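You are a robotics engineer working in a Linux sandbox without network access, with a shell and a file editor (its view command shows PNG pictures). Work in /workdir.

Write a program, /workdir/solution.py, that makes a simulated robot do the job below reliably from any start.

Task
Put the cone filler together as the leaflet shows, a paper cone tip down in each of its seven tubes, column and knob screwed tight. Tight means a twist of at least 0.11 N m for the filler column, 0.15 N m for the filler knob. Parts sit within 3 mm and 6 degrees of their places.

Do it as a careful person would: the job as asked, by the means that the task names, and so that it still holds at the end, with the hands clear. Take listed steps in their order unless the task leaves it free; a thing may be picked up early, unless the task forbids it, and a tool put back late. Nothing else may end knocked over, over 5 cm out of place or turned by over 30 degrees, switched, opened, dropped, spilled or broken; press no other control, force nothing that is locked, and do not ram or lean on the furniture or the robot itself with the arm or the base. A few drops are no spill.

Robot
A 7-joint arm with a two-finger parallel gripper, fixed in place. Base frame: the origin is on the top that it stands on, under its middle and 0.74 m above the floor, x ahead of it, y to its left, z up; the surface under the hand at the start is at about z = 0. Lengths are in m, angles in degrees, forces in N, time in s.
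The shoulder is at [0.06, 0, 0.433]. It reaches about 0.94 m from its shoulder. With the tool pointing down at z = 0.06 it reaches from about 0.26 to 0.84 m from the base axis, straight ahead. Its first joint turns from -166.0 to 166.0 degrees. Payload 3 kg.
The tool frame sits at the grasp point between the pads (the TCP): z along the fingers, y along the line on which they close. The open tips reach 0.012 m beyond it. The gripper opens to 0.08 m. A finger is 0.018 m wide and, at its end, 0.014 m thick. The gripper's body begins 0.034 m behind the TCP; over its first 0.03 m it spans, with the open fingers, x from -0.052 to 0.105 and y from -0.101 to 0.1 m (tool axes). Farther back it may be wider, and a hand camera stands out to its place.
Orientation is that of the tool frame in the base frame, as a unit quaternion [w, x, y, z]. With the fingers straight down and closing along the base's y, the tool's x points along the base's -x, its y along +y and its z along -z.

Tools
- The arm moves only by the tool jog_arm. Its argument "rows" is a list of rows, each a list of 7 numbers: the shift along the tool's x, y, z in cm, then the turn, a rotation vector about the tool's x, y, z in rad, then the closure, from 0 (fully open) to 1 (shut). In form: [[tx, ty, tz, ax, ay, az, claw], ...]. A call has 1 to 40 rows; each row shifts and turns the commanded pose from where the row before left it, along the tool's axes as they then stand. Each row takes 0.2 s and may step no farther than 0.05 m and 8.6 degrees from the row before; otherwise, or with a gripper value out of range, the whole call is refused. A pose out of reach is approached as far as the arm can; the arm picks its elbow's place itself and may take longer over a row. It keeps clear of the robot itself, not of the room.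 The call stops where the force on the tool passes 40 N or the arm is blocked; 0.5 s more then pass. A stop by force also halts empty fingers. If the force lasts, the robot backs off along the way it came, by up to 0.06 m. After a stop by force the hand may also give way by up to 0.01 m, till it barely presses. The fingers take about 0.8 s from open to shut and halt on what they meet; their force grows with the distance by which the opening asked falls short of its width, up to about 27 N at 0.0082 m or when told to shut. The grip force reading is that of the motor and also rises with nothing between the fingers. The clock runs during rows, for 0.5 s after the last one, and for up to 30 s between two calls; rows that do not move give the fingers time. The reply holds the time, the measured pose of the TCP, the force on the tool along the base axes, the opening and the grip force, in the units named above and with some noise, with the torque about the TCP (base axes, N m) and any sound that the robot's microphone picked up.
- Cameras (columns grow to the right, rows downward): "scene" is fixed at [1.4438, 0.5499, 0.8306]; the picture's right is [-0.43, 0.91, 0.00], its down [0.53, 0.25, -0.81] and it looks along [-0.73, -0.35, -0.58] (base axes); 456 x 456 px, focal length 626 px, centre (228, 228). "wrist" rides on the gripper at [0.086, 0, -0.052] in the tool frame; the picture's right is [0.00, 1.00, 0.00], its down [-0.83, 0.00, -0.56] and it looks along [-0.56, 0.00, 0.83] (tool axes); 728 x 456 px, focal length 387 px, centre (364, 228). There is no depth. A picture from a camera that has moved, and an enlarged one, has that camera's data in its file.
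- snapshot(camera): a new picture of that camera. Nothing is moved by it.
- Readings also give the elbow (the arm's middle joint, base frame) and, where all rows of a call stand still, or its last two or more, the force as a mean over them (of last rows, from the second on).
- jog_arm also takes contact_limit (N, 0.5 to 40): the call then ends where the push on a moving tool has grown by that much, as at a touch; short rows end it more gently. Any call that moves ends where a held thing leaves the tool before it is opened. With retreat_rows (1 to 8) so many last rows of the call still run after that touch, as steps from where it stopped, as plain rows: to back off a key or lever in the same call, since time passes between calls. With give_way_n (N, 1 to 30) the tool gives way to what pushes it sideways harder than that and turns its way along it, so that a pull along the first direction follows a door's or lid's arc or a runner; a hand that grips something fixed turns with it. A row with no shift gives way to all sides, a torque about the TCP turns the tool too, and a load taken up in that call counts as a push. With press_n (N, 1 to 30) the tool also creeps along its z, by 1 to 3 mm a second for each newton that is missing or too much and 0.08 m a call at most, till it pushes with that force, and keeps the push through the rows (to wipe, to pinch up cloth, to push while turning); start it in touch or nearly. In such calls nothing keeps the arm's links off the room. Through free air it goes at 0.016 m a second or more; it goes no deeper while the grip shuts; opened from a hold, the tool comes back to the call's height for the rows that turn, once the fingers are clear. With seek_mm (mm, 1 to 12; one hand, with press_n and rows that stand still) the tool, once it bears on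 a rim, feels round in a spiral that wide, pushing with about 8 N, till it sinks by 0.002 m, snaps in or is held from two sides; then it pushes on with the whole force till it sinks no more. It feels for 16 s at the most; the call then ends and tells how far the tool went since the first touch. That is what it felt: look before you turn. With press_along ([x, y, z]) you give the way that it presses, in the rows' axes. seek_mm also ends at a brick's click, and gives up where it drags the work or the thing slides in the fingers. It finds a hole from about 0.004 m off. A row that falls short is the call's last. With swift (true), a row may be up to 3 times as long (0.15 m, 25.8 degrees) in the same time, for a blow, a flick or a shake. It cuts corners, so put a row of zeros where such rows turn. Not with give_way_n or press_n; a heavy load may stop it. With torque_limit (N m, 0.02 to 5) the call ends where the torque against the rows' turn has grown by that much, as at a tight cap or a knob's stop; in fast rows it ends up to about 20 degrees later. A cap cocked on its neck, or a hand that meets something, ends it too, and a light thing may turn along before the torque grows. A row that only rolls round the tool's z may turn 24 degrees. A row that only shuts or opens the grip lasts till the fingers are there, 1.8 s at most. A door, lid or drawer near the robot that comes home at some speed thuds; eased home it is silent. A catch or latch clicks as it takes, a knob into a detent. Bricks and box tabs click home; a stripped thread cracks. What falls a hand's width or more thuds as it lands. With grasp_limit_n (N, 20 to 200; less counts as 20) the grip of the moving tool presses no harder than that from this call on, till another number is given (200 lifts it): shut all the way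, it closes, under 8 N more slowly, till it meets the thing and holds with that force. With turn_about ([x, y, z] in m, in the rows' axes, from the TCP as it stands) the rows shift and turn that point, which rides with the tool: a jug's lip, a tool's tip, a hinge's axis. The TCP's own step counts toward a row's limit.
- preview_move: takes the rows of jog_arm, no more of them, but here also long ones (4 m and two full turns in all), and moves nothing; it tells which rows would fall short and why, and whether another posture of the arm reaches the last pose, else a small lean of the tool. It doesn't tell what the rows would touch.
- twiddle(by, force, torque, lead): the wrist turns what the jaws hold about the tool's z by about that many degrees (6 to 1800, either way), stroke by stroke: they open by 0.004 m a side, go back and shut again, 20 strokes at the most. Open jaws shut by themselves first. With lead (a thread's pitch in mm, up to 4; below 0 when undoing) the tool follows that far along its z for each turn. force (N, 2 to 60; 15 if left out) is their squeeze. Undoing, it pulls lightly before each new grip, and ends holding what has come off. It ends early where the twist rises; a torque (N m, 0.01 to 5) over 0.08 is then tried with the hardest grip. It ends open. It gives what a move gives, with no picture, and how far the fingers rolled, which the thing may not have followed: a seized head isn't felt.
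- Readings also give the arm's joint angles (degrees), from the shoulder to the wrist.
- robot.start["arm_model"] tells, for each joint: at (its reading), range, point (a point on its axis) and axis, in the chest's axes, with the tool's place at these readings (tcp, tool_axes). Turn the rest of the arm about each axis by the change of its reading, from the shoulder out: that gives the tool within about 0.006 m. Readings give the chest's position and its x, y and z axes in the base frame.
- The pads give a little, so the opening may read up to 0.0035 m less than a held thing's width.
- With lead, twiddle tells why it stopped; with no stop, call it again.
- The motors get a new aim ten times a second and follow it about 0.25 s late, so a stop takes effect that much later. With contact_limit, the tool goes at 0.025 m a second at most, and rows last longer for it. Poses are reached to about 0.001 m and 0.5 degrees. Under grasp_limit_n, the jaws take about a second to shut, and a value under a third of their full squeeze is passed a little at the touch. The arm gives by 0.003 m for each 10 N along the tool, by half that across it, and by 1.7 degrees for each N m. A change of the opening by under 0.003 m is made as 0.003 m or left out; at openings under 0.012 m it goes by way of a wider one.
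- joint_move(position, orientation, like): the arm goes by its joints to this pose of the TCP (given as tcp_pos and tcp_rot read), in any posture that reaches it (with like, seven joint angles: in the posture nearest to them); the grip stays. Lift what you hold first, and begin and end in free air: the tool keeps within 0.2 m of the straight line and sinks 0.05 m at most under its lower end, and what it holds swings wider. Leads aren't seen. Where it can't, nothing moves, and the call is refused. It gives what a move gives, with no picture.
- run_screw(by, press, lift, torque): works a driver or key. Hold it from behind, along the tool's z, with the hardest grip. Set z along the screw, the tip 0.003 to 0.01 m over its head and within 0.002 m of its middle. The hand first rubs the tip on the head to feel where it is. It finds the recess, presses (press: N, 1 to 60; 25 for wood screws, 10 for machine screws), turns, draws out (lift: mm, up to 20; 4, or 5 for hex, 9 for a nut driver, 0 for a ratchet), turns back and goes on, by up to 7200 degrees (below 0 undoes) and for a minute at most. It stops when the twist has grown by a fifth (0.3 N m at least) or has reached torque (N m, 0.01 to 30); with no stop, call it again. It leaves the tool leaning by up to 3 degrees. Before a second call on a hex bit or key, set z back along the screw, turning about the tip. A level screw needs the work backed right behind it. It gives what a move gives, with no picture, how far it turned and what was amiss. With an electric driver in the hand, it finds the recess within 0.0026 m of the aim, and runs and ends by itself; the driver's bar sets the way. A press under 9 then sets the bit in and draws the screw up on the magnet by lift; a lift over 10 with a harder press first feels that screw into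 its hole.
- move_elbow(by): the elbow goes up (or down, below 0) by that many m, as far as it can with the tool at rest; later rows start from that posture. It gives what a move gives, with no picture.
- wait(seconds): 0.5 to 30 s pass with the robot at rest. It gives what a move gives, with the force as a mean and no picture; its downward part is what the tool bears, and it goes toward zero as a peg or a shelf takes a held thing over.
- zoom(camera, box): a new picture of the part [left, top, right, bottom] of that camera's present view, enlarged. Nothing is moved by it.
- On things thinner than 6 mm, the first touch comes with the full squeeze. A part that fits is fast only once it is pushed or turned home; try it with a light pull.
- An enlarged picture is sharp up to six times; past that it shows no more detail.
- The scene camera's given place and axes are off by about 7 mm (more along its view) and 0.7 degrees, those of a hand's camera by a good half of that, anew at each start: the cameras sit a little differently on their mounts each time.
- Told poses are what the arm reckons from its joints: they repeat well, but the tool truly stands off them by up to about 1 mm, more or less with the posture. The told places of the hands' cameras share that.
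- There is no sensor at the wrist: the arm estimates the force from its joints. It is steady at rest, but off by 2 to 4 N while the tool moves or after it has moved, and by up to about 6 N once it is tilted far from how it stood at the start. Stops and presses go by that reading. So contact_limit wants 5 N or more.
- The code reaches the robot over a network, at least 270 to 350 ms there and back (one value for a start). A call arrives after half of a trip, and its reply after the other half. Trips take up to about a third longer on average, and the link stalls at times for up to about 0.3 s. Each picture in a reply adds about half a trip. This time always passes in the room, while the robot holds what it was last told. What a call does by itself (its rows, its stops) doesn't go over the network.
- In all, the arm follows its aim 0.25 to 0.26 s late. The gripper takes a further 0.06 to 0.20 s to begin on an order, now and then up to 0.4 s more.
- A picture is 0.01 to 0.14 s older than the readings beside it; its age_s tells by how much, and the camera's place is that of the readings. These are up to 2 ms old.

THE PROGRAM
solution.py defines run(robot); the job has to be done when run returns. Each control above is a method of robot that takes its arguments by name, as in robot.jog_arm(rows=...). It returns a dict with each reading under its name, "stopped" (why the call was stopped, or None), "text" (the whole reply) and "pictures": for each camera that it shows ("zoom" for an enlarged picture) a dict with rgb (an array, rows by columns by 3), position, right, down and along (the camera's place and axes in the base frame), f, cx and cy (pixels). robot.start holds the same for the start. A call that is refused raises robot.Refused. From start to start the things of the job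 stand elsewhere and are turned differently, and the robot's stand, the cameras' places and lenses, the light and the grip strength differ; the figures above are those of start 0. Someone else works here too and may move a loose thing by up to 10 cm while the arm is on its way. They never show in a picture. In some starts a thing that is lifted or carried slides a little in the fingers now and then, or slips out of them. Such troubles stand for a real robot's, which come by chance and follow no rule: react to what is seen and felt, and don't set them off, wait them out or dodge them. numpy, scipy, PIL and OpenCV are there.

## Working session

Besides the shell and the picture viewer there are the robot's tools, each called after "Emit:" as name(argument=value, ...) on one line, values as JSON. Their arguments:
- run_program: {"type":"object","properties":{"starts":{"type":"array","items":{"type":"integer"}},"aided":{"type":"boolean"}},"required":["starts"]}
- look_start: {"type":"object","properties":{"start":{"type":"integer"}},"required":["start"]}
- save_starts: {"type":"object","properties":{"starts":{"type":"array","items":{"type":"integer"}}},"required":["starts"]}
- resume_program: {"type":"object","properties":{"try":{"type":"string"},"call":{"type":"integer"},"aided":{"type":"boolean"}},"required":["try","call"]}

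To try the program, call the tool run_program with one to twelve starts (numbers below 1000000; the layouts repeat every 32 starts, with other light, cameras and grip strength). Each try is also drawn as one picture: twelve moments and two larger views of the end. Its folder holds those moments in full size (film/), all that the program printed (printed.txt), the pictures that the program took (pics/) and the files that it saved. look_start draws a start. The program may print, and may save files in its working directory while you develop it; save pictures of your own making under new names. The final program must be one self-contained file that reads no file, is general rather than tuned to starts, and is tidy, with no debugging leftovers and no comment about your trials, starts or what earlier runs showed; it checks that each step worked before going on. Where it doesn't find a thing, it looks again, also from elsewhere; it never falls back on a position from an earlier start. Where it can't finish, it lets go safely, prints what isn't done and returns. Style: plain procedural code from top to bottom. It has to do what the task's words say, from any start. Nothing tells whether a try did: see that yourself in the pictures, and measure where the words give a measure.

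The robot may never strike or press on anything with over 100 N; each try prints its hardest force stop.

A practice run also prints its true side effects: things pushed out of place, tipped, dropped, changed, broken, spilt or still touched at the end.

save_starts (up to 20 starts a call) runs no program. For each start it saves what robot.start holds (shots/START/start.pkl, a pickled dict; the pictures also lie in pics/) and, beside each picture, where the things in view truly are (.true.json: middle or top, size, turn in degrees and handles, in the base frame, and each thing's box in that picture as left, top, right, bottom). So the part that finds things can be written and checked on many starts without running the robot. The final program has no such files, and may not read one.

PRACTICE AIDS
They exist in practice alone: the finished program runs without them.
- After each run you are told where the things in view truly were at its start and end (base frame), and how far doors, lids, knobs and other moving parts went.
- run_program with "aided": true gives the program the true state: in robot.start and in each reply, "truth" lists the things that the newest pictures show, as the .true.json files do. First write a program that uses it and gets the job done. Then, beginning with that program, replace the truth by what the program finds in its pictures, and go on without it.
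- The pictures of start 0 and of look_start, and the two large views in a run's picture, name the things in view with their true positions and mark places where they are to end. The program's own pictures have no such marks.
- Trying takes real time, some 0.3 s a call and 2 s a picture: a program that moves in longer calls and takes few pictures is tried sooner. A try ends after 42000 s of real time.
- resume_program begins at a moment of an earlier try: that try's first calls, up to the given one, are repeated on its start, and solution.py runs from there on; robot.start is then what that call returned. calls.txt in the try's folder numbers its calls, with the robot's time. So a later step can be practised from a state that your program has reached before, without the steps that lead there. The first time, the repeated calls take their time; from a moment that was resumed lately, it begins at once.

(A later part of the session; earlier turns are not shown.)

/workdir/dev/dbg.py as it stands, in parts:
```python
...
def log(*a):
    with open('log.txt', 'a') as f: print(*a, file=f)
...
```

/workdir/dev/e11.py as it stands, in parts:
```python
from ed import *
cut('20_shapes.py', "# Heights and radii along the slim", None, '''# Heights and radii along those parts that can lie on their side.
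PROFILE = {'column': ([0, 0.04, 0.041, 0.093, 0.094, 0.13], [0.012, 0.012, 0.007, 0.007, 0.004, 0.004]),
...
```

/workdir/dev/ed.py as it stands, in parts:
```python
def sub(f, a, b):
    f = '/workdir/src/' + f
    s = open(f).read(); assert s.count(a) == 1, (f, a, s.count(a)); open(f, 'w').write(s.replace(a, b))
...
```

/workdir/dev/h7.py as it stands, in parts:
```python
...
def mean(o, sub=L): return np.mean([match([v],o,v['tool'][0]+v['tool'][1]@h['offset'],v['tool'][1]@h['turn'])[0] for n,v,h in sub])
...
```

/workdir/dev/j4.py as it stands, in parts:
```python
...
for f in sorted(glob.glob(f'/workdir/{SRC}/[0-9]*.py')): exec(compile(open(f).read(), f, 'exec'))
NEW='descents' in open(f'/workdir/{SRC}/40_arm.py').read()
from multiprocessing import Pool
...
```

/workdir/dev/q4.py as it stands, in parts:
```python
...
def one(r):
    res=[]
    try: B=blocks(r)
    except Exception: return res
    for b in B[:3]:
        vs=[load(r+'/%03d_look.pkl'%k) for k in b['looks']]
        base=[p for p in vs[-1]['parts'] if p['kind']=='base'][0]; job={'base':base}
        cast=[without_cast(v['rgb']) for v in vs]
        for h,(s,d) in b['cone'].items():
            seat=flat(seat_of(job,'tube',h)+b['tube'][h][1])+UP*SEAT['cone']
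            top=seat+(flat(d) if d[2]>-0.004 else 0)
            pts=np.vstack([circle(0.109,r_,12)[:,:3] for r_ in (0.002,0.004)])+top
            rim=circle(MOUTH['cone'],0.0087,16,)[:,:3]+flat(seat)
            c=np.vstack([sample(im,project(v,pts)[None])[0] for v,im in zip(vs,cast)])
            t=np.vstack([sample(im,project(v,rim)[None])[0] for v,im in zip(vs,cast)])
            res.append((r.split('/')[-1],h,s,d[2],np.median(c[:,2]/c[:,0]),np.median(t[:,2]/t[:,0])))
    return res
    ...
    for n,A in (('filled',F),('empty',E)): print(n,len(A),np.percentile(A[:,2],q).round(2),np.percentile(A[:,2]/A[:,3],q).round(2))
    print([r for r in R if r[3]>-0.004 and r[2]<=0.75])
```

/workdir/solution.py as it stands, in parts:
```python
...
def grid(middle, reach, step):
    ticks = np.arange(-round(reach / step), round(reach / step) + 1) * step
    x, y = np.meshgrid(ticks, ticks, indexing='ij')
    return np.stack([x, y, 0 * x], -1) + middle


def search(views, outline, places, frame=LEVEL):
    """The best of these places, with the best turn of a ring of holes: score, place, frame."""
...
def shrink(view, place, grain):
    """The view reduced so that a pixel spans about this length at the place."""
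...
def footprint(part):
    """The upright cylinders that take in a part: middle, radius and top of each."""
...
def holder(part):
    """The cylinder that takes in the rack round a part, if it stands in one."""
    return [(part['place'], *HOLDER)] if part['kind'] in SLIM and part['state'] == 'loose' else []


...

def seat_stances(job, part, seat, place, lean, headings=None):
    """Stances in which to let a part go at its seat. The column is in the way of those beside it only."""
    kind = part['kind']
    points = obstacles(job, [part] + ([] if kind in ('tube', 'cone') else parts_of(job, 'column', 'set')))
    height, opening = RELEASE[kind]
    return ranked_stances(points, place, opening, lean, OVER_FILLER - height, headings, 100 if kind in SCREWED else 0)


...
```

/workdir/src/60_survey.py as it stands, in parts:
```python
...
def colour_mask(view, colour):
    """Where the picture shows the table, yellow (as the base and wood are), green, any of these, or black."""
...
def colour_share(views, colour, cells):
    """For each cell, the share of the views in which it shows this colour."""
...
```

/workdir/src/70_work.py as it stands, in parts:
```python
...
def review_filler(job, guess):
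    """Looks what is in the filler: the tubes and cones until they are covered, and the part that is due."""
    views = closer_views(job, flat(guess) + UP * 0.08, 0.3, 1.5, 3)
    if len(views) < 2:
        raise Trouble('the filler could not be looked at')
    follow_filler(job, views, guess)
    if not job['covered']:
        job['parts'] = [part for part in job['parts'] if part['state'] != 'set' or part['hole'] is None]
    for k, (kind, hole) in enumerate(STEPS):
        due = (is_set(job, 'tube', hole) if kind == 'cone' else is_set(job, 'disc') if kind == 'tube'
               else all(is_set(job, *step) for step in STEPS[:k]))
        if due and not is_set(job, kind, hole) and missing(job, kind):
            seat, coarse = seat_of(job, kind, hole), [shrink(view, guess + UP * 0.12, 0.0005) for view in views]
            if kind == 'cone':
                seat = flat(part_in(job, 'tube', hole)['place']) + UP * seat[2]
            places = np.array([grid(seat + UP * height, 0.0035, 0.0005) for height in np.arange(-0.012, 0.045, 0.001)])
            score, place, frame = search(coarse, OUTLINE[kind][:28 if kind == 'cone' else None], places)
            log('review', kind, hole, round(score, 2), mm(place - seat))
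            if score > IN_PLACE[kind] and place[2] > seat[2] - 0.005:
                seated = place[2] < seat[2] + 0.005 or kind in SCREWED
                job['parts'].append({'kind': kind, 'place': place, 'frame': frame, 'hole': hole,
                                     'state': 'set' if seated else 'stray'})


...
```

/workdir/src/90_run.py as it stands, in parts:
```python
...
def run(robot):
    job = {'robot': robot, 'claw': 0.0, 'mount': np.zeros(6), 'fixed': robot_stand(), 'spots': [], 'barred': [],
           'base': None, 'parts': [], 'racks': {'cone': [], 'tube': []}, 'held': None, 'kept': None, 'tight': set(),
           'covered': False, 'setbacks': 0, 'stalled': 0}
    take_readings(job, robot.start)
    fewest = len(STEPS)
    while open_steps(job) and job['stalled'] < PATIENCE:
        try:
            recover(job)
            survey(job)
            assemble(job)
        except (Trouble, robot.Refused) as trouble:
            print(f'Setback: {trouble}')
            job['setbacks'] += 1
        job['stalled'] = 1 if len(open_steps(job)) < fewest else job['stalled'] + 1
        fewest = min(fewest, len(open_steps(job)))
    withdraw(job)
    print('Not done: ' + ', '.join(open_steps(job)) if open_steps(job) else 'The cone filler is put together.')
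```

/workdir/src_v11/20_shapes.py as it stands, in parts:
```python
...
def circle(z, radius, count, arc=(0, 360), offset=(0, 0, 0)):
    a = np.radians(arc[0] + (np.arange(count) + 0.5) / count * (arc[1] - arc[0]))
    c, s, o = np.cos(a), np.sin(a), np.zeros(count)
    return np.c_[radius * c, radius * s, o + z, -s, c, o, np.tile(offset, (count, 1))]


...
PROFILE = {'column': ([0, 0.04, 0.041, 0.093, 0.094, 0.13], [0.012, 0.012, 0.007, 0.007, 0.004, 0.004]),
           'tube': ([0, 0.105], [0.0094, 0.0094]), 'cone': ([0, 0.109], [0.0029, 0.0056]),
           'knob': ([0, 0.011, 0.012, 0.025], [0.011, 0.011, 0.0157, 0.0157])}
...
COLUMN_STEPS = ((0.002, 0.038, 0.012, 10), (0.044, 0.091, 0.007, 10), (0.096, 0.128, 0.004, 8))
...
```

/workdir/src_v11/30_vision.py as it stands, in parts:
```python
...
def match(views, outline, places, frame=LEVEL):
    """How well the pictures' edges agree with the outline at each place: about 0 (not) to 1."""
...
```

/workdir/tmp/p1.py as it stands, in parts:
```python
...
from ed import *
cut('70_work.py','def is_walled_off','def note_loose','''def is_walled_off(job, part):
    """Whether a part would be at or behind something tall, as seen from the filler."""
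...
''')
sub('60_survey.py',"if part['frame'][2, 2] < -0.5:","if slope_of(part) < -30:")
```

```bash
cd /workdir/dev; export OMP_NUM_THREADS=1 OPENBLAS_NUM_THREADS=1; sed -e "s|np.median(c\[:,2\]/c\[:,0\]),|colour_share(vs,'yellow',(circle(0.109,0.003,12)[:,:3]+top)[None]).mean(),|" -e "s|print(\[r for r in R if r\[3\]>-0.004 and r\[2\]<=0.75\])|print([r for r in R if r[3]>-0.004 and (r[2]<=0.75 or r[4]<0.4)]); print(np.percentile(F[:,0]+0.2*F[:,2],q).round(2), np.percentile(E[:,0]+0.2*E[:,2],q).round(2))|" q4.py > q5.py; timeout 570 python3 q5.py
```

```text
filled 273 [0.04 0.63 0.87 1.   1.   1.   1.  ] [0.05 0.67 0.86 0.99 1.03 1.06 1.08]
empty 127 [0.   0.   0.   0.13 0.25 0.33 0.33] [0.   0.   0.   0.13 0.24 0.45 0.46]
[('043_start37', 0, 0.95, np.float64(-0.001), np.float64(0.03710936263021245), np.float32(0.7205918)), ('043_start39', 0, 0.88, np.float64(-0.001), np.float64(0.37518976208952376), np.float32(0.7172996)), ('043_start44', 0, 0.7, np.float64(0.0), np.float64(0.9085012162634835), np.float32(1.0382111))]
[0.92 0.94 1.02 1.1  1.14 1.16 1.16] [0.37 0.38 0.49 0.59 0.68 0.76 0.77]
```

```bash
cd /workdir; python3 - <<'EOF'
import sys; sys.path.insert(0,'/workdir/dev')
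from ed import *
sub('70_work.py','''            log('review', kind''','''            if kind == 'cone':
                score += 0.2 * colour_share(views, 'yellow', place + circle(0.109, 0.003, 12)[None, :, :3]).mean()
            log('review', kind''')
sub('70_work.py','''    """Looks what is in the filler: the tubes and cones until they are covered, and the part that is due."""
''','''    """Looks what is in the filler: the tubes and cones until they are covered, and the part that is due.

    A cone's mouth is told from that of an empty tube by its height and by the paper's colour.
    """
''')
EOF
cd dev; python3 - <<'EOF'
import glob,re,collections,numpy as np
D=collections.defaultdict(list)
for f in glob.glob('/workdir/runs/0[5-7]*/log.txt'):
    for l in open(f):
        m=re.match(r'(SEATED|sight|mouth|review|stray) (\w+)(?: None| \d)? ([\d.]+) ',l)
        if m: D[m[1],m[2]].append(float(m[3]))
        m=re.match(r'filler ([\d.]+) ',l)
        if m: D['filler',''].append(float(m[1]))
        m=re.match(r'filler seen ([\d.]+) ([-\d.]+)',l)
        if m and float(m[1])>0.1: D['filler','seen'].append(float(m[2]))
TH={'SEATED':{k:v-0.07 for k,v in {'disc': 0.6, 'dish': 0.55, 'tube': 0.5, 'cone': 0.77, 'knob': 0.6, 'column': 0.42}.items()},'review':{'disc': 0.6, 'dish': 0.55, 'tube': 0.5, 'cone': 0.77, 'knob': 0.6, 'column': 0.42},'sight':{'disc': 0.5, 'dish': 0.5, 'tube': 0.45, 'cone': 0.55, 'knob': 0.7, 'column': 0.45},'mouth':{'disc':0.25,'base':.45,'tube':.45,'dish':.45},'filler':{'':0.25,'seen':0.3}}
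TH['stray']=TH['sight']
for k in sorted(D):
    s=np.sort(D[k]); t=TH[k[0]].get(k[1],0)
    print('%-14s n%4d th %.2f'%(' '.join(k),len(s),t),'below',s[s<=t][-4:],'above',s[s>t][:6])
EOF
```

```text
SEATED column  n  46 th 0.35 below [] above [0.59 0.59 0.6  0.6  0.6  0.61]
SEATED cone    n 259 th 0.70 below [0.3  0.52] above [0.77 0.78 0.79 0.79 0.8  0.8 ]
SEATED disc    n  40 th 0.53 below [] above [0.82 0.82 0.82 0.82 0.82 0.82]
SEATED dish    n  36 th 0.48 below [] above [0.6  0.62 0.65 0.66 0.67 0.67]
SEATED knob    n  36 th 0.53 below [] above [0.73 0.76 0.76 0.76 0.77 0.77]
SEATED tube    n 271 th 0.43 below [] above [0.57 0.59 0.59 0.59 0.59 0.61]
filler         n 125 th 0.25 below [] above [0.33 0.35 0.35 0.36 0.36 0.37]
filler seen    n  62 th 0.30 below [] above [0.53 0.54 0.57 0.58 0.58 0.59]
mouth base     n  93 th 0.45 below [] above [0.89 0.89 0.89 0.9  0.91 0.91]
mouth disc     n 560 th 0.25 below [] above [0.36 0.36 0.37 0.37 0.39 0.4 ]
mouth dish     n  51 th 0.45 below [0.31 0.33] above [0.46 0.47 0.51 0.52 0.56 0.56]
mouth tube     n 249 th 0.45 below [0.4  0.44 0.44 0.45] above [0.52 0.55 0.57 0.58 0.63 0.63]
review column  n  22 th 0.42 below [0.12 0.12 0.12 0.12] above []
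review cone    n 451 th 0.77 below [0.76 0.76 0.77 0.77] above [0.78 0.78 0.78 0.78 0.78 0.78]
review disc    n   5 th 0.60 below [0.13 0.13 0.13 0.16] above []
review dish    n  11 th 0.55 below [0.31 0.39 0.41 0.42] above []
review knob    n   5 th 0.60 below [0.26 0.3  0.34 0.35] above []
review tube    n 574 th 0.50 below [0.3  0.38 0.39 0.45] above [0.52 0.58 0.58 0.58 0.58 0.58]
sight column   n 142 th 0.45 below [] above [0.55 0.56 0.57 0.58 0.59 0.59]
sight cone     n 527 th 0.55 below [0.45] above [0.6  0.64 0.64 0.69 0.69 0.7 ]
sight disc     n  88 th 0.50 below [0.1  0.17 0.19 0.2 ] above [0.66 0.69 0.75 0.76 0.79 0.79]
sight dish     n  81 th 0.50 below [0.02 0.04 0.21] above [0.75 0.75 0.75 0.77 0.77 0.78]
sight knob     n  84 th 0.70 below [0.05 0.05 0.69] above [0.78 0.79 0.79 0.82 0.82 0.82]
sight tube     n 567 th 0.45 below [0.34 0.35 0.37 0.45] above [0.46 0.47 0.52 0.54 0.56 0.57]
stray column   n  20 th 0.45 below [0.21 0.21 0.21 0.22] above [0.67 0.68 0.73 0.74 0.79 0.8 ]
stray cone     n  15 th 0.55 below [0.25 0.3  0.33 0.44] above [0.68 0.69 0.77 0.77 0.85]
stray knob     n 143 th 0.70 below [0.55 0.55 0.55 0.55] above [0.77 0.78 0.79 0.8  0.81 0.82]
stray tube     n  51 th 0.45 below [0.38 0.38 0.4  0.41] above [0.55 0.55 0.55 0.55 0.55 0.55]
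```

```bash
cd /workdir; grep -HE "^mouth dish 0\.[0-4]|^mouth dish 0\.5[0-2]|^mouth tube 0\.[0-4]|^mouth tube 0\.5[0-9]|^sight knob 0\.69|^review tube . 0\.(3[0-9]?|4[0-9]?|5[0-2]?) |^sight cone 0\.45|^sight tube 0\.[34]|^SEATED cone 0\.[35]" runs/0[5-7]*/log.txt | sed 's/runs.//; s/.log.txt//' | cut -c1-100
```

```text
050_start46:sight tube 0.47 [2.7, 2.0, -0.0] [215.8, -707.6, 26.0]
050_start46:sight tube 0.34 [-3.7, -6.2, -0.0] [145.3, -726.0, 6.0]
050_start46:sight tube 0.37 [-14.7, -10.8, -0.0] [134.6, -730.5, 6.0]
050_start67:sight tube 0.35 [-1.7, 10.0, -0.0] [275.2, -86.8, 6.0]
050_start67:sight tube 0.32 [-5.1, 0.3, -0.0] [240.3, -111.3, 6.0]
050_start67:sight tube 0.33 [-3.8, 0.7, -0.0] [239.7, -111.8, 6.0]
050_start67:sight tube 0.32 [-3.9, 1.3, -0.0] [240.0, -111.3, 6.0]
050_start67:sight tube 0.31 [0.8, 0.6, -0.0] [244.3, -112.0, 6.0]
050_start71:SEATED cone 0.3 [-1.7, 3.7, -0.1] 14.7
050_start71:review tube 2 0.38 [-2.0, 0.5, -5.0]
050_start71:review tube 3 0.3 [0.5, 0.0, 0.0]
050_start71:review tube 4 0.52 [0.5, 0.5, 1.0]
050_start71:review tube 5 0.45 [1.0, 0.0, -1.0]
056_start139:sight cone 0.45 [-2.0, -0.8, -0.0] [268.8, -250.1, 6.0]
056_start143:review tube 3 0.39 [3.5, -2.5, 19.0]
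056_start168:sight tube 0.45 [0.2, 0.0, 0.0] [166.9, -716.6, 6.0]
056_start70:sight knob 0.69 [1.6, 1.0, 0.0] [615.1, -264.6, 0.0]
057_start168:sight tube 0.46 [0.0, 0.0, 0.0] [166.9, -716.4, 6.0]
057_start37:mouth tube 0.4 [1.7, 3.2, 0.0] -11.7
057_start37:mouth tube 0.38 [2.5, 3.4, 0.0] -11.7
057_start37:mouth tube 0.44 [0.3, 3.8, 0.0] -11.7
057_start37:mouth tube 0.45 [-0.7, 2.3, -0.1] -11.7
057_start37:SEATED cone 0.52 [3.1, -0.1, 0.3] -11.7
057_start47:mouth tube 0.44 [-3.4, -1.8, 0.0] 17.9
057_start47:mouth tube 0.55 [-0.7, -0.3, 0.2] 17.9
057_start47:mouth tube 0.52 [-3.2, -2.6, 0.0] 17.9
061_start107:mouth dish 0.33 [-2.0, 5.2, 1.3] -5.8
061_start107:mouth dish 0.31 [-2.5, 5.8, -0.9] 8.9
061_start107:mouth dish 0.52 [-2.2, 6.1, -0.1] 0.4
061_start107:mouth dish 0.46 [-0.2, 0.1, -1.0] -0.0
061_start107:mouth dish 0.47 [0.8, 0.4, -0.5] 0.4
061_start107:mouth dish 0.51 [0.3, 4.8, -0.8] 0.1
062_start16:mouth tube 0.58 [-0.6, 0.0, 0.6] 16.3
062_start16:mouth tube 0.57 [-1.2, -0.1, 0.8] 16.3
```

```bash
cd /workdir; grep -l "EXC\|Traceback" runs/*/printed.txt | sed 's/runs.//; s/.printed.txt//' | tr '\n' ' '; echo; for f in $(grep -l "Traceback" runs/*/log.txt); do echo $f $(grep -E "^\w*(Error|error)" $f | head -1); done | cut -c1-170
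cat > dev/final.py <<'EOF'
import glob, ast, re, collections
s = ''.join(open(f).read() for f in sorted(glob.glob('/workdir/src/[0-9]*.py')))
s = ''.join(l for l in s.splitlines(True) if not l.lstrip().startswith('log('))
assert not re.search(r'\b(log|mm)\(', s)
tree = ast.parse(s)
loads = collections.Counter(n.id for n in ast.walk(tree) if isinstance(n, ast.Name) and isinstance(n.ctx, ast.Load))
for n in tree.body:
    names = [n.name] if isinstance(n, (ast.FunctionDef, ast.ClassDef)) else [a.asname or a.name for a in n.names] if isinstance(n, (ast.Import, ast.ImportFrom)) else [m.id for m in ast.walk(n) if isinstance(m, ast.Name) and isinstance(m.ctx, ast.Store)]
    for name in names:
        if not loads[name] and name != 'run': print('unused', name)
    if isinstance(n, ast.FunctionDef):
        used = {m.id for m in ast.walk(n) if isinstance(m, ast.Name) and isinstance(m.ctx, ast.Load)}
        for name in {m.id for m in ast.walk(n) if isinstance(m, ast.Name) and isinstance(m.ctx, ast.Store)} | {a.arg for f in ast.walk(n) if isinstance(f, ast.FunctionDef) for a in f.args.args}:
            if name not in used and name != '_': print('unused in', n.name, name)
import builtins
defined = {m.id for m in ast.walk(tree) if isinstance(m, ast.Name) and isinstance(m.ctx, ast.Store)} | {m.arg for m in ast.walk(tree) if isinstance(m, ast.arg)} | {m.name for m in ast.walk(tree) if isinstance(m, (ast.FunctionDef, ast.ClassDef, ast.ExceptHandler))} | {a.asname or a.name for m in ast.walk(tree) if isinstance(m, (ast.Import, ast.ImportFrom)) for a in m.names} | set(dir(builtins))
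print('undefined', set(loads) - defined)
print('lines', s.count('\n'), 'long', [(k + 1, len(l)) for k, l in enumerate(s.splitlines()) if len(l) > 130])
open('/workdir/solution.py', 'w').write(s)
EOF
python3 dev/final.py
```

```text
008_start1 019_start1 021_start1 025_start1 030_start0 030_start2 030_start3 030_start4 037_start4 039_start6 
runs/037_start4/log.txt
runs/039_start6/log.txt
unused in seat_stances seat
undefined set()
lines 1738 long [(111, 137), (347, 132), (812, 134), (838, 131), (879, 131), (1273, 132), (1373, 133)]
```

```bash
cd /workdir; sed -i 's/seat_stances(job, part, seat, /seat_stances(job, part, /' src/*.py; grep -n "seat_stances(" src/*.py | cut -c1-170; for n in 111 347 812 838 879 1273 1373; do sed -n ${n}p solution.py; done
```

```text
src/75_pick.py:34:def seat_stances(job, part, place, lean, headings=None):
src/75_pick.py:48:        ends = seat_stances(job, part, flat(seat) + UP * (RELEASE[kind][0] + height), lean)
src/80_place.py:27:    options = seat_stances(job, part, place, lean_in_hand(part['turn']), None if frame is None else lined_up(job, frame))
src/90_run.py:28:    for _, stance in seat_stances(job, part, part['place'] + UP * GRIP[kind][0], 0)[:4]:
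BY_COLUMN = np.vstack([flanks(low, high, r + 0.002, r + 0.002, count) for low, high, r, count in (*COLUMN_STEPS, (-0.005, 0.134, 0, 2))])
    """The postures at a stance, and how awkwardly the arm sinks by a depth from each: left to itself, it moves its joints least."""
        feet = [flat(place + np.outer([0.004, 0.006, 0.008], frame[:, 2])) + UP * 1.8 * PROFILE[kind][1][0] for place, frame in poses]
        masks = [cv2.GaussianBlur(colour_mask(view, 'any'), (0, 0), blur * view['f'] / np.linalg.norm(view['eye'] - part['place']))
    for place, radius, _ in (cylinder for part in parts if part['state'] != 'held' for cylinder in footprint(part) + holder(part)):
        doubt = abs(aside) * 10 + abs(pitch) * 0.003 + (0 if held['knocked'] else 0.12 * (abs(pitch) > 1) + 0.06 * (along < -0.002))
        score = search([shrink(view, seat, 0.001)], outline, grid(base['place'], 0.002, 0.0005))[0] * 0.6 / np.clip(shown, 0.01, 0.6)
```

```bash
cd /workdir; python3 - <<'EOF'
import sys; sys.path.insert(0,'/workdir/dev')
from ed import *
sub('20_shapes.py',"r + 0.002, count) for low, high, r, count in (*COLUMN_STEPS","r + 0.002, count)\n                       for low, high, r, count in (*COLUMN_STEPS")
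sub('40_arm.py','"""The postures at a stance, and how awkwardly the arm sinks by a depth from each: left to itself, it moves its joints least."""','"""The postures at a stance, and how awkwardly the arm sinks by a depth from each if it moves its joints least."""')
sub('60_survey.py',"UP * 1.8 * PROFILE[kind][1][0] for place, frame in poses]","UP * 1.8 * PROFILE[kind][1][0]\n                for place, frame in poses]")
sub('60_survey.py','''        masks = [cv2.GaussianBlur(colour_mask(view, 'any'), (0, 0), blur * view['f'] / np.linalg.norm(view['eye'] - part['place']))
                 for view in views]
''','''        masks = [cv2.GaussianBlur(colour_mask(view, 'any'), (0, 0),
                                  blur * view['f'] / np.linalg.norm(view['eye'] - part['place'])) for view in views]
''')
sub('70_work.py','''    for place, radius, _ in (cylinder for part in parts if part['state'] != 'held' for cylinder in footprint(part) + holder(part)):
''','''    known = [cylinder for part in parts if part['state'] != 'held' for cylinder in footprint(part) + holder(part)]
    for place, radius, _ in known:
''')
sub('75_pick.py','''        doubt = abs(aside) * 10 + abs(pitch) * 0.003 + (0 if held['knocked'] else 0.12 * (abs(pitch) > 1) + 0.06 * (along < -0.002))
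''','''        doubt = abs(aside) * 10 + abs(pitch) * 0.003
        if not held['knocked']:
            doubt += 0.12 * (abs(pitch) > 1) + 0.06 * (along < -0.002)
''')
sub('80_place.py','''        score = search([shrink(view, seat, 0.001)], outline, grid(base['place'], 0.002, 0.0005))[0] * 0.6 / np.clip(shown, 0.01, 0.6)
''','''        score = search([shrink(view, seat, 0.001)], outline, grid(base['place'], 0.002, 0.0005))[0]
        score *= 0.6 / np.clip(shown, 0.01, 0.6)
''')
sub('90_run.py',"except (Trouble, robot.Refused) as trouble:","except (Trouble, robot.Refused, ValueError) as trouble:")
EOF
python3 dev/final.py; cp solution.py tmp/final_a.py; python3 dev/mk.py y1
```

```text
undefined set()
lines 1744 long []
```

Emit:
run_program(starts=[128,129,130,131,132,133,134,135])

```text
start 128: the program ran to its end; ended at 1169 s after 519 calls; force stops 0; side effects: none; picture: runs/072_start128/film.png
truly, at the start (base frame, m): filler base middle [0.488, 0.069, 0.017], turned 178.0 degrees; guide disc middle [0.732, 0.034, 0.011], turned 113.0 degrees; cone tube middle [0.822, 0.222, 0.059], turned -175.0 degrees; paper cone middle [0.339, 0.272, 0.061], turned -177.0 degrees; cone tube middle [0.78, 0.219, 0.059], turned -175.0 degrees; paper cone middle [0.297, 0.27, 0.061], turned -177.0 degrees; cone tube middle [0.738, 0.215, 0.059], turned -175.0 degrees; paper cone middle [0.255, 0.268, 0.061], turned -177.0 degrees; cone tube middle [0.696, 0.212, 0.059], turned -175.0 degrees; paper cone middle [0.213, 0.266, 0.061], turned -177.0 degrees; cone tube middle [0.805, 0.17, 0.059], turned -175.0 degrees; paper cone middle [0.32, 0.221, 0.061], turned -177.0 degrees; cone tube middle [0.763, 0.167, 0.059], turned -175.0 degrees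; paper cone middle [0.278, 0.219, 0.061], turned -177.0 degrees; cone tube middle [0.721, 0.164, 0.059], turned -175.0 degrees; paper cone middle [0.236, 0.217, 0.061], turned -177.0 degrees
truly, at the end (base frame, m): filler base middle [0.488, 0.069, 0.017], turned 178.0 degrees; guide disc middle [0.487, 0.069, 0.073], turned 74.0 degrees; cone tube middle [0.52, 0.041, 0.063], turned 18.0 degrees; paper cone middle [0.529, 0.076, 0.069], turned 158.0 degrees; cone tube middle [0.452, 0.043, 0.063], turned -66.0 degrees; paper cone middle [0.507, 0.107, 0.069], turned 136.0 degrees; paper cone middle [0.445, 0.08, 0.069], turned 153.0 degrees; cone tube middle [0.529, 0.077, 0.063], turned -149.0 degrees; paper cone middle [0.484, 0.026, 0.069], turned 86.0 degrees; cone tube middle [0.486, 0.026, 0.063], turned -136.0 degrees; paper cone middle [0.469, 0.108, 0.069], turned 171.0 degrees; paper cone middle [0.452, 0.044, 0.069], turned 72.0 degrees; cone tube middle [0.507, 0.107, 0.063], turned 75.0 degrees; paper cone middle [0.519, 0.041, 0.069], turned 150.0 degrees; filling dish middle [0.488, 0.069, 0.129], turned -82.0 degrees; filler knob middle [0.488, 0.069, 0.155], turned -135.0 degrees
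Setback: the dish is not where it was
The cone filler is put together.

start 129: the program ran to its end; ended at 1213 s after 537 calls; force stops 0; side effects: none; picture: runs/072_start129/film.png
truly, at the start (base frame, m): filler base middle [0.07, -0.529, 0.017], turned 13.0 degrees; guide disc middle [-0.017, -0.754, 0.011], turned -25.0 degrees; cone tube middle [0.196, -0.81, 0.059], turned 98.0 degrees; paper cone middle [0.254, -0.393, 0.061], turned 92.0 degrees; cone tube middle [0.19, -0.768, 0.059], turned 98.0 degrees; paper cone middle [0.252, -0.351, 0.061], turned 92.0 degrees; cone tube middle [0.184, -0.726, 0.059], turned 98.0 degrees; paper cone middle [0.25, -0.309, 0.061], turned 92.0 degrees; cone tube middle [0.179, -0.685, 0.059], turned 98.0 degrees; paper cone middle [0.249, -0.267, 0.061], turned 92.0 degrees; cone tube middle [0.143, -0.796, 0.059], turned 98.0 degrees; paper cone middle [0.203, -0.374, 0.061], turned 92.0 degrees; cone tube middle [0.138, -0.754, 0.059], turned 98.0 degrees; paper cone middle [0.201, -0.332, 0.061], turned 92.0 degrees; cone tube middle [0.132, -0.712, 0.059], turned 98.0 degrees; paper cone middle [0.2, -0.29, 0.061], turned 92.0 degrees
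truly, at the end (base frame, m): filler base middle [0.07, -0.529, 0.017], turned 13.0 degrees; guide disc middle [0.07, -0.529, 0.073], turned -142.0 degrees; cone tube middle [0.097, -0.563, 0.063], turned -133.0 degrees; paper cone middle [0.112, -0.529, 0.069], turned 104.0 degrees; cone tube middle [0.031, -0.547, 0.063], turned -94.0 degrees; paper cone middle [0.061, -0.485, 0.069], turned 94.0 degrees; cone tube middle [0.061, -0.487, 0.063], turned 172.0 degrees; paper cone middle [0.033, -0.508, 0.069], turned -6.0 degrees; cone tube middle [0.113, -0.529, 0.063], turned -168.0 degrees; paper cone middle [0.058, -0.57, 0.069], turned 37.0 degrees; cone tube middle [0.06, -0.571, 0.063], turned -135.0 degrees; paper cone middle [0.097, -0.498, 0.069], turned 125.0 degrees; cone tube middle [0.032, -0.51, 0.063], turned -179.0 degrees; paper cone middle [0.031, -0.546, 0.069], turned 63.0 degrees; cone tube middle [0.097, -0.496, 0.063], turned -108.0 degrees; paper cone middle [0.096, -0.564, 0.069], turned 48.0 degrees
Setback: the disc is not where it was
The cone filler is put together.

start 130: the program ran to its end; ended at 1145 s after 502 calls; force stops 0; side effects: none; picture: runs/072_start130/film.png
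truly, at the start (base frame, m): filler base middle [0.267, -0.371, 0.017], turned -137.0 degrees; guide disc middle [0.455, -0.541, 0.011], turned -10.0 degrees; cone tube middle [0.581, -0.422, 0.059], turned 127.0 degrees; paper cone middle [0.328, -0.144, 0.061], turned 121.0 degrees; cone tube middle [0.556, -0.388, 0.059], turned 127.0 degrees; paper cone middle [0.306, -0.108, 0.061], turned 121.0 degrees; cone tube middle [0.531, -0.355, 0.059], turned 127.0 degrees; paper cone middle [0.284, -0.072, 0.061], turned 121.0 degrees; cone tube middle [0.505, -0.321, 0.059], turned 127.0 degrees; paper cone middle [0.262, -0.036, 0.061], turned 121.0 degrees; cone tube middle [0.529, -0.435, 0.059], turned 127.0 degrees; paper cone middle [0.274, -0.152, 0.061], turned 121.0 degrees; cone tube middle [0.503, -0.402, 0.059], turned 127.0 degrees; paper cone middle [0.252, -0.116, 0.061], turned 121.0 degrees; cone tube middle [0.478, -0.368, 0.059], turned 127.0 degrees; paper cone middle [0.231, -0.08, 0.061], turned 121.0 degrees
truly, at the end (base frame, m): filler base middle [0.266, -0.371, 0.017], turned -137.0 degrees; guide disc middle [0.266, -0.372, 0.073], turned 17.0 degrees; cone tube middle [0.296, -0.403, 0.063], turned 110.0 degrees; paper cone middle [0.309, -0.37, 0.069], turned 105.0 degrees; cone tube middle [0.229, -0.394, 0.063], turned 99.0 degrees; paper cone middle [0.291, -0.337, 0.069], turned 145.0 degrees; cone tube middle [0.253, -0.33, 0.063], turned 178.0 degrees; paper cone middle [0.227, -0.355, 0.069], turned 13.0 degrees; cone tube middle [0.309, -0.368, 0.063], turned -164.0 degrees; paper cone middle [0.259, -0.414, 0.069], turned 50.0 degrees; cone tube middle [0.26, -0.414, 0.063], turned -162.0 degrees; paper cone middle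 [0.255, -0.33, 0.069], turned 126.0 degrees; cone tube middle [0.226, -0.356, 0.063], turned 177.0 degrees; paper cone middle [0.23, -0.393, 0.069], turned 77.0 degrees; cone tube middle [0.29, -0.336, 0.063], turned -101.0 degrees; paper cone middle [0.296, -0.403, 0.069], turned 98.0 degrees
The cone filler is put together.

start 131: the program ran to its end; ended at 1112 s after 492 calls; force stops 0; side effects: none; picture: runs/072_start131/film.png
truly, at the start (base frame, m): filler base middle [0.451, -0.027, 0.017], turned 56.0 degrees; guide disc middle [0.235, 0.085, 0.011], turned -85.0 degrees; cone tube middle [0.177, -0.151, 0.059], turned 27.0 degrees; paper cone middle [0.661, -0.146, 0.061], turned 3.0 degrees; cone tube middle [0.215, -0.132, 0.059], turned 27.0 degrees; paper cone middle [0.703, -0.144, 0.061], turned 3.0 degrees; cone tube middle [0.252, -0.113, 0.059], turned 27.0 degrees; paper cone middle [0.745, -0.141, 0.061], turned 3.0 degrees; cone tube middle [0.289, -0.093, 0.059], turned 27.0 degrees; paper cone middle [0.787, -0.139, 0.061], turned 3.0 degrees; cone tube middle [0.173, -0.097, 0.059], turned 27.0 degrees; paper cone middle [0.679, -0.095, 0.061], turned 3.0 degrees; cone tube middle [0.21, -0.078, 0.059], turned 27.0 degrees; paper cone middle [0.721, -0.093, 0.061], turned 3.0 degrees; cone tube middle [0.248, -0.059, 0.059], turned 27.0 degrees; paper cone middle [0.763, -0.09, 0.061], turned 3.0 degrees
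truly, at the end (base frame, m): filler base middle [0.451, -0.027, 0.017], turned 56.0 degrees; guide disc middle [0.451, -0.027, 0.073], turned -100.0 degrees; cone tube middle [0.435, -0.067, 0.063], turned -1.0 degrees; paper cone middle [0.485, 0.0, 0.069], turned -24.0 degrees; paper cone middle [0.416, -0.001, 0.069], turned -17.0 degrees; paper cone middle [0.435, -0.066, 0.069], turned -79.0 degrees; cone tube middle [0.483, 0.002, 0.063], turned 48.0 degrees; paper cone middle [0.493, -0.035, 0.069], turned 18.0 degrees; cone tube middle [0.493, -0.034, 0.063], turned 110.0 degrees; paper cone middle [0.449, 0.016, 0.069], turned -9.0 degrees; cone tube middle [0.472, -0.064, 0.063], turned 8.0 degrees; paper cone middle [0.409, -0.038, 0.069], turned 56.0 degrees; cone tube middle [0.41, -0.04, 0.063], turned -56.0 degrees; paper cone middle [0.472, -0.064, 0.069], turned 39.0 degrees; filling dish middle [0.451, -0.027, 0.129], turned 105.0 degrees; filler knob middle [0.451, -0.027, 0.155], turned -104.0 degrees
The cone filler is put together.

start 132: the program ran to its end; ended at 1131 s after 495 calls; force stops 0; side effects: none; picture: runs/072_start132/film.png
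truly, at the start (base frame, m): filler base middle [0.275, 0.399, 0.017], turned 137.0 degrees; guide disc middle [0.487, 0.457, 0.011], turned 31.0 degrees; cone tube middle [0.434, 0.642, 0.059], turned -145.0 degrees; paper cone middle [0.089, 0.34, 0.061], turned -155.0 degrees; cone tube middle [0.4, 0.618, 0.059], turned -145.0 degrees; paper cone middle [0.051, 0.322, 0.061], turned -155.0 degrees; cone tube middle [0.365, 0.594, 0.059], turned -145.0 degrees; paper cone middle [0.013, 0.304, 0.061], turned -155.0 degrees; cone tube middle [0.331, 0.57, 0.059], turned -145.0 degrees; paper cone middle [-0.025, 0.286, 0.061], turned -155.0 degrees; cone tube middle [0.445, 0.589, 0.059], turned -145.0 degrees; paper cone middle [0.092, 0.286, 0.061], turned -155.0 degrees; cone tube middle [0.411, 0.565, 0.059], turned -145.0 degrees; paper cone middle [0.054, 0.268, 0.061], turned -155.0 degrees; cone tube middle [0.376, 0.541, 0.059], turned -145.0 degrees; paper cone middle [0.016, 0.25, 0.061], turned -155.0 degrees
truly, at the end (base frame, m): filler base middle [0.275, 0.399, 0.017], turned 137.0 degrees; guide disc middle [0.275, 0.399, 0.073], turned 33.0 degrees; cone tube middle [0.312, 0.377, 0.063], turned 23.0 degrees; paper cone middle [0.314, 0.414, 0.069], turned -145.0 degrees; cone tube middle [0.281, 0.356, 0.063], turned 139.0 degrees; paper cone middle [0.288, 0.438, 0.069], turned -147.0 degrees; paper cone middle [0.253, 0.435, 0.069], turned -127.0 degrees; cone tube middle [0.288, 0.44, 0.063], turned -77.0 degrees; paper cone middle [0.231, 0.404, 0.069], turned -144.0 degrees; cone tube middle [0.246, 0.368, 0.063], turned 149.0 degrees; paper cone middle [0.244, 0.369, 0.069], turned -174.0 degrees; cone tube middle [0.251, 0.435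, 0.063], turned 18.0 degrees; paper cone middle [0.279, 0.356, 0.069], turned 133.0 degrees; cone tube middle [0.315, 0.415, 0.063], turned -98.0 degrees; paper cone middle [0.312, 0.376, 0.069], turned 149.0 degrees; filling dish middle [0.275, 0.399, 0.129], turned -17.0 degrees
The cone filler is put together.

start 133: the program ran to its end; ended at 1111 s after 489 calls; force stops 0; side effects: none; picture: runs/072_start133/film.png
truly, at the start (base frame, m): filler base middle [0.471, 0.069, 0.017], turned 179.0 degrees; guide disc middle [0.793, -0.047, 0.011], turned 83.0 degrees; cone tube middle [0.824, 0.188, 0.059], turned 167.0 degrees; paper cone middle [0.306, 0.196, 0.061], turned 171.0 degrees; cone tube middle [0.783, 0.197, 0.059], turned 167.0 degrees; paper cone middle [0.264, 0.203, 0.061], turned 171.0 degrees; cone tube middle [0.742, 0.207, 0.059], turned 167.0 degrees; paper cone middle [0.223, 0.209, 0.061], turned 171.0 degrees; cone tube middle [0.701, 0.216, 0.059], turned 167.0 degrees; paper cone middle [0.181, 0.216, 0.061], turned 171.0 degrees; cone tube middle [0.793, 0.144, 0.059], turned 167.0 degrees; paper cone middle [0.278, 0.15, 0.061], turned 171.0 degrees; cone tube middle [0.752, 0.153, 0.059], turned 167.0 degrees; paper cone middle [0.236, 0.157, 0.061], turned 171.0 degrees; cone tube middle [0.711, 0.162, 0.059], turned 167.0 degrees; paper cone middle [0.195, 0.163, 0.061], turned 171.0 degrees
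truly, at the end (base frame, m): filler base middle [0.471, 0.068, 0.017], turned 179.0 degrees; guide disc middle [0.471, 0.068, 0.073], turned 75.0 degrees; cone tube middle [0.504, 0.04, 0.063], turned 4.0 degrees; paper cone middle [0.513, 0.076, 0.069], turned 178.0 degrees; cone tube middle [0.47, 0.025, 0.063], turned -71.0 degrees; paper cone middle [0.491, 0.106, 0.069], turned 150.0 degrees; paper cone middle [0.454, 0.107, 0.069], turned -176.0 degrees; cone tube middle [0.49, 0.106, 0.063], turned -89.0 degrees; paper cone middle [0.436, 0.042, 0.069], turned 40.0 degrees; cone tube middle [0.437, 0.042, 0.063], turned 162.0 degrees; paper cone middle [0.428, 0.078, 0.069], turned 178.0 degrees; cone tube middle [0.453, 0.107, 0.063], turned 26.0 degrees; paper cone middle [0.47, 0.025, 0.069], turned 130.0 degrees; cone tube middle [0.513, 0.077, 0.063], turned -126.0 degrees; paper cone middle [0.504, 0.041, 0.069], turned 135.0 degrees; filling dish middle [0.471, 0.068, 0.129], turned 72.0 degrees
The cone filler is put together.

start 134: the program ran to its end; ended at 1091 s after 496 calls; force stops 0; side effects: none; picture: runs/072_start134/film.png
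truly, at the start (base frame, m): filler base middle [0.428, -0.12, 0.017], turned -94.0 degrees; guide disc middle [0.213, -0.06, 0.011], turned 157.0 degrees; cone tube middle [0.157, -0.231, 0.059], turned -32.0 degrees; paper cone middle [0.67, -0.23, 0.061], turned 2.0 degrees; cone tube middle [0.193, -0.253, 0.059], turned -32.0 degrees; paper cone middle [0.712, -0.229, 0.061], turned 2.0 degrees; cone tube middle [0.228, -0.275, 0.059], turned -32.0 degrees; paper cone middle [0.754, -0.228, 0.061], turned 2.0 degrees; cone tube middle [0.264, -0.297, 0.059], turned -32.0 degrees; paper cone middle [0.796, -0.226, 0.061], turned 2.0 degrees; cone tube middle [0.201, -0.199, 0.059], turned -32.0 degrees; paper cone middle [0.69, -0.179, 0.061], turned 2.0 degrees; cone tube middle [0.237, -0.221, 0.059], turned -32.0 degrees; paper cone middle [0.732, -0.178, 0.061], turned 2.0 degrees; cone tube middle [0.273, -0.243, 0.059], turned -32.0 degrees; paper cone middle [0.774, -0.177, 0.061], turned 2.0 degrees
truly, at the end (base frame, m): filler base middle [0.428, -0.12, 0.017], turned -95.0 degrees; guide disc middle [0.428, -0.12, 0.073], turned 162.0 degrees; cone tube middle [0.452, -0.156, 0.063], turned 40.0 degrees; paper cone middle [0.457, -0.088, 0.069], turned -27.0 degrees; cone tube middle [0.388, -0.135, 0.063], turned -55.0 degrees; paper cone middle [0.391, -0.098, 0.069], turned -37.0 degrees; cone tube middle [0.391, -0.098, 0.063], turned -137.0 degrees; paper cone middle [0.413, -0.16, 0.069], turned -88.0 degrees; cone tube middle [0.458, -0.089, 0.063], turned 33.0 degrees; paper cone middle [0.47, -0.125, 0.069], turned -13.0 degrees; cone tube middle [0.471, -0.123, 0.063], turned -54.0 degrees; paper cone middle [0.422, -0.077, 0.069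], turned 5.0 degrees; cone tube middle [0.415, -0.161, 0.063], turned -40.0 degrees; paper cone middle [0.387, -0.135, 0.069], turned 67.0 degrees; paper cone middle [0.451, -0.156, 0.069], turned 23.0 degrees; filling dish middle [0.429, -0.119, 0.129], turned 58.0 degrees
The cone filler is put together.

start 135: the program ran to its end; ended at 1177 s after 527 calls; force stops 0; side effects: none; picture: runs/072_start135/film.png
truly, at the start (base frame, m): filler base middle [0.541, 0.013, 0.017], turned -2.0 degrees; guide disc middle [0.717, 0.003, 0.011], turned -16.0 degrees; cone tube middle [0.836, 0.177, 0.059], turned 172.0 degrees; paper cone middle [0.42, 0.263, 0.061], turned -149.0 degrees; cone tube middle [0.795, 0.183, 0.059], turned 172.0 degrees; paper cone middle [0.384, 0.241, 0.061], turned -149.0 degrees; cone tube middle [0.753, 0.189, 0.059], turned 172.0 degrees; paper cone middle [0.348, 0.22, 0.061], turned -149.0 degrees; cone tube middle [0.712, 0.194, 0.059], turned 172.0 degrees; paper cone middle [0.312, 0.198, 0.061], turned -149.0 degrees; cone tube middle [0.809, 0.13, 0.059], turned 172.0 degrees; paper cone middle [0.428, 0.209, 0.061], turned -149.0 degrees; cone tube middle [0.767, 0.136, 0.059], turned 172.0 degrees; paper cone middle [0.392, 0.187, 0.061], turned -149.0 degrees; cone tube middle [0.725, 0.142, 0.059], turned 172.0 degrees; paper cone middle [0.356, 0.166, 0.061], turned -149.0 degrees
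truly, at the end (base frame, m): filler base middle [0.541, 0.013, 0.017], turned -2.0 degrees; guide disc middle [0.541, 0.014, 0.073], turned -55.0 degrees; cone tube middle [0.582, 0.002, 0.063], turned -106.0 degrees; paper cone middle [0.576, 0.038, 0.069], turned 139.0 degrees; cone tube middle [0.52, -0.024, 0.063], turned -60.0 degrees; paper cone middle [0.508, 0.042, 0.069], turned 172.0 degrees; cone tube middle [0.508, 0.042, 0.063], turned -152.0 degrees; paper cone middle [0.521, -0.023, 0.069], turned 99.0 degrees; cone tube middle [0.576, 0.038, 0.063], turned -128.0 degrees; paper cone middle [0.582, 0.003, 0.069], turned -155.0 degrees; cone tube middle [0.557, -0.026, 0.063], turned -118.0 degrees; paper cone middle [0.542, 0.057, 0.069], turned 156.0 degrees; cone tube middle [0.498, 0.006, 0.063], turned 39.0 degrees; paper cone middle [0.499, 0.007, 0.069], turned -130.0 degrees; cone tube middle [0.543, 0.057, 0.063], turned -76.0 degrees; paper cone middle [0.557, -0.026, 0.069], turned -179.0 degrees
Setback: the tube slipped out of the fingers
The cone filler is put together.
```

```bash
cd /workdir; for r in runs/072_*; do echo $r $(grep -c "sight knob" $r/log.txt) $(grep -E "^SEATED (knob|dish)" $r/log.txt | tr '\n' ' ') $(grep -c "torque grew" $r/log.txt) $(grep -cE "NOT IN|FELT" $r/log.txt); done; ls runs/072_start129/film; python3 - <<'EOF'
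from PIL import Image
import glob
im=Image.open('/workdir/runs/072_start129/film.png'); print(im.size)
EOF
```

```text
runs/072_start128 2 SEATED dish 0.74 [-0.6, 0.3, -0.7] -0.1 SEATED knob 0.85 [-0.1, 0.0, 0.9] -11.5 2 1
runs/072_start129 2 SEATED dish 0.67 [0.1, 0.1, -0.4] 0.0 SEATED knob 0.83 [-0.1, -0.3, 0.9] 0.1 2 0
runs/072_start130 2 SEATED dish 0.74 [0.1, -0.2, 0.2] 0.2 SEATED knob 0.73 [-0.2, -0.2, 0.7] -4.6 2 1
runs/072_start131 2 SEATED dish 0.74 [0.6, -0.3, -0.5] 0.1 SEATED knob 0.88 [-0.0, -0.8, 1.7] 8.6 2 0
runs/072_start132 2 SEATED dish 0.76 [-0.9, 0.1, -1.1] 0.3 SEATED knob 0.71 [0.3, 0.2, 1.3] -20.6 2 1
runs/072_start133 2 SEATED dish 0.76 [0.3, -0.0, -0.5] -0.3 SEATED knob 0.84 [0.1, -0.4, 0.6] -12.0 2 0
runs/072_start134 2 SEATED dish 0.7 [0.4, 0.2, -0.1] -0.1 SEATED knob 0.81 [-0.2, -0.4, 2.2] 5.3 2 2
runs/072_start135 2 SEATED dish 0.79 [-0.3, 0.6, -1.0] -0.0 SEATED knob 0.78 [-0.2, -0.1, 1.0] 14.6 2 0
00_0s.png
01_20s.png
02_69s.png
03_103s.png
04_181s.png
05_291s.png
06_361s.png
07_502s.png
08_618s.png
09_766s.png
10_1094s.png
11_1213s.png
(1280, 1000)
```

View /workdir/runs/072_start129/film.png

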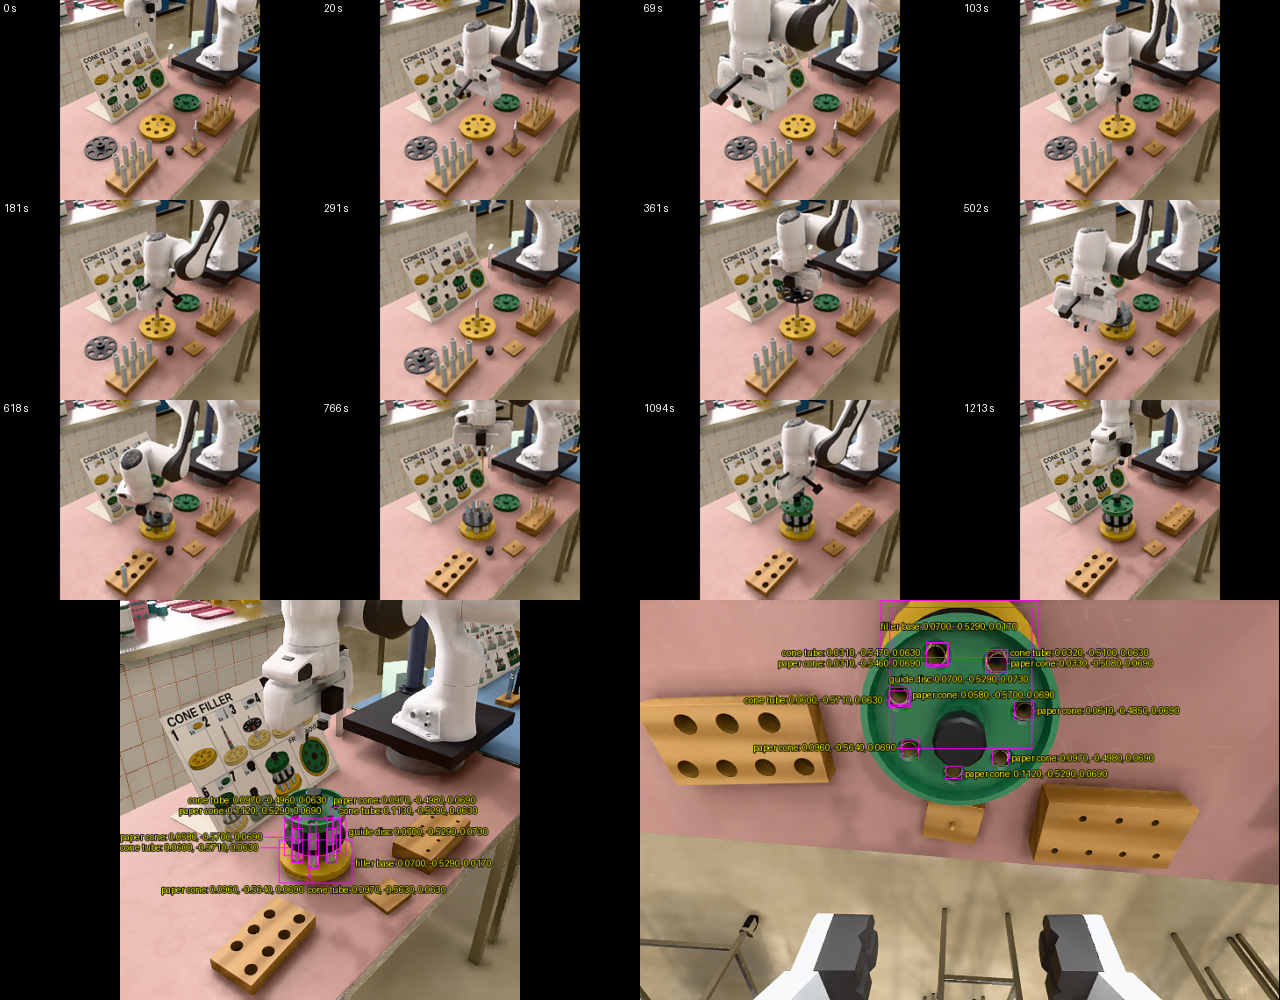

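```bash
cd /workdir; rm -rf src_v12; cp -r src src_v12; python3 dev/final.py; python3 -c "import ast;ast.parse(open('solution.py').read())"; grep -n "open(\|pickle\|truth\|print(" solution.py; md5sum solution.py
```

```text
undefined set()
lines 1744 long []
432:def footprint(part):
451:            cylinders += footprint(part)
881:    known = [cylinder for part in parts if part['state'] != 'held' for cylinder in footprint(part) + holder(part)]
1039:               for middle, radius, _ in footprint(part))
1581:        room = min(gap(near, middle).min(initial=1.0) - radius for middle, radius, _ in footprint(laid))
1739:            print(f'Setback: {trouble}')
1744:    print('Not done: ' + ', '.join(open_steps(job)) if open_steps(job) else 'The cone filler is put together.')
ff3d096861d57dd9701f3d554ab94e70  solution.py
```

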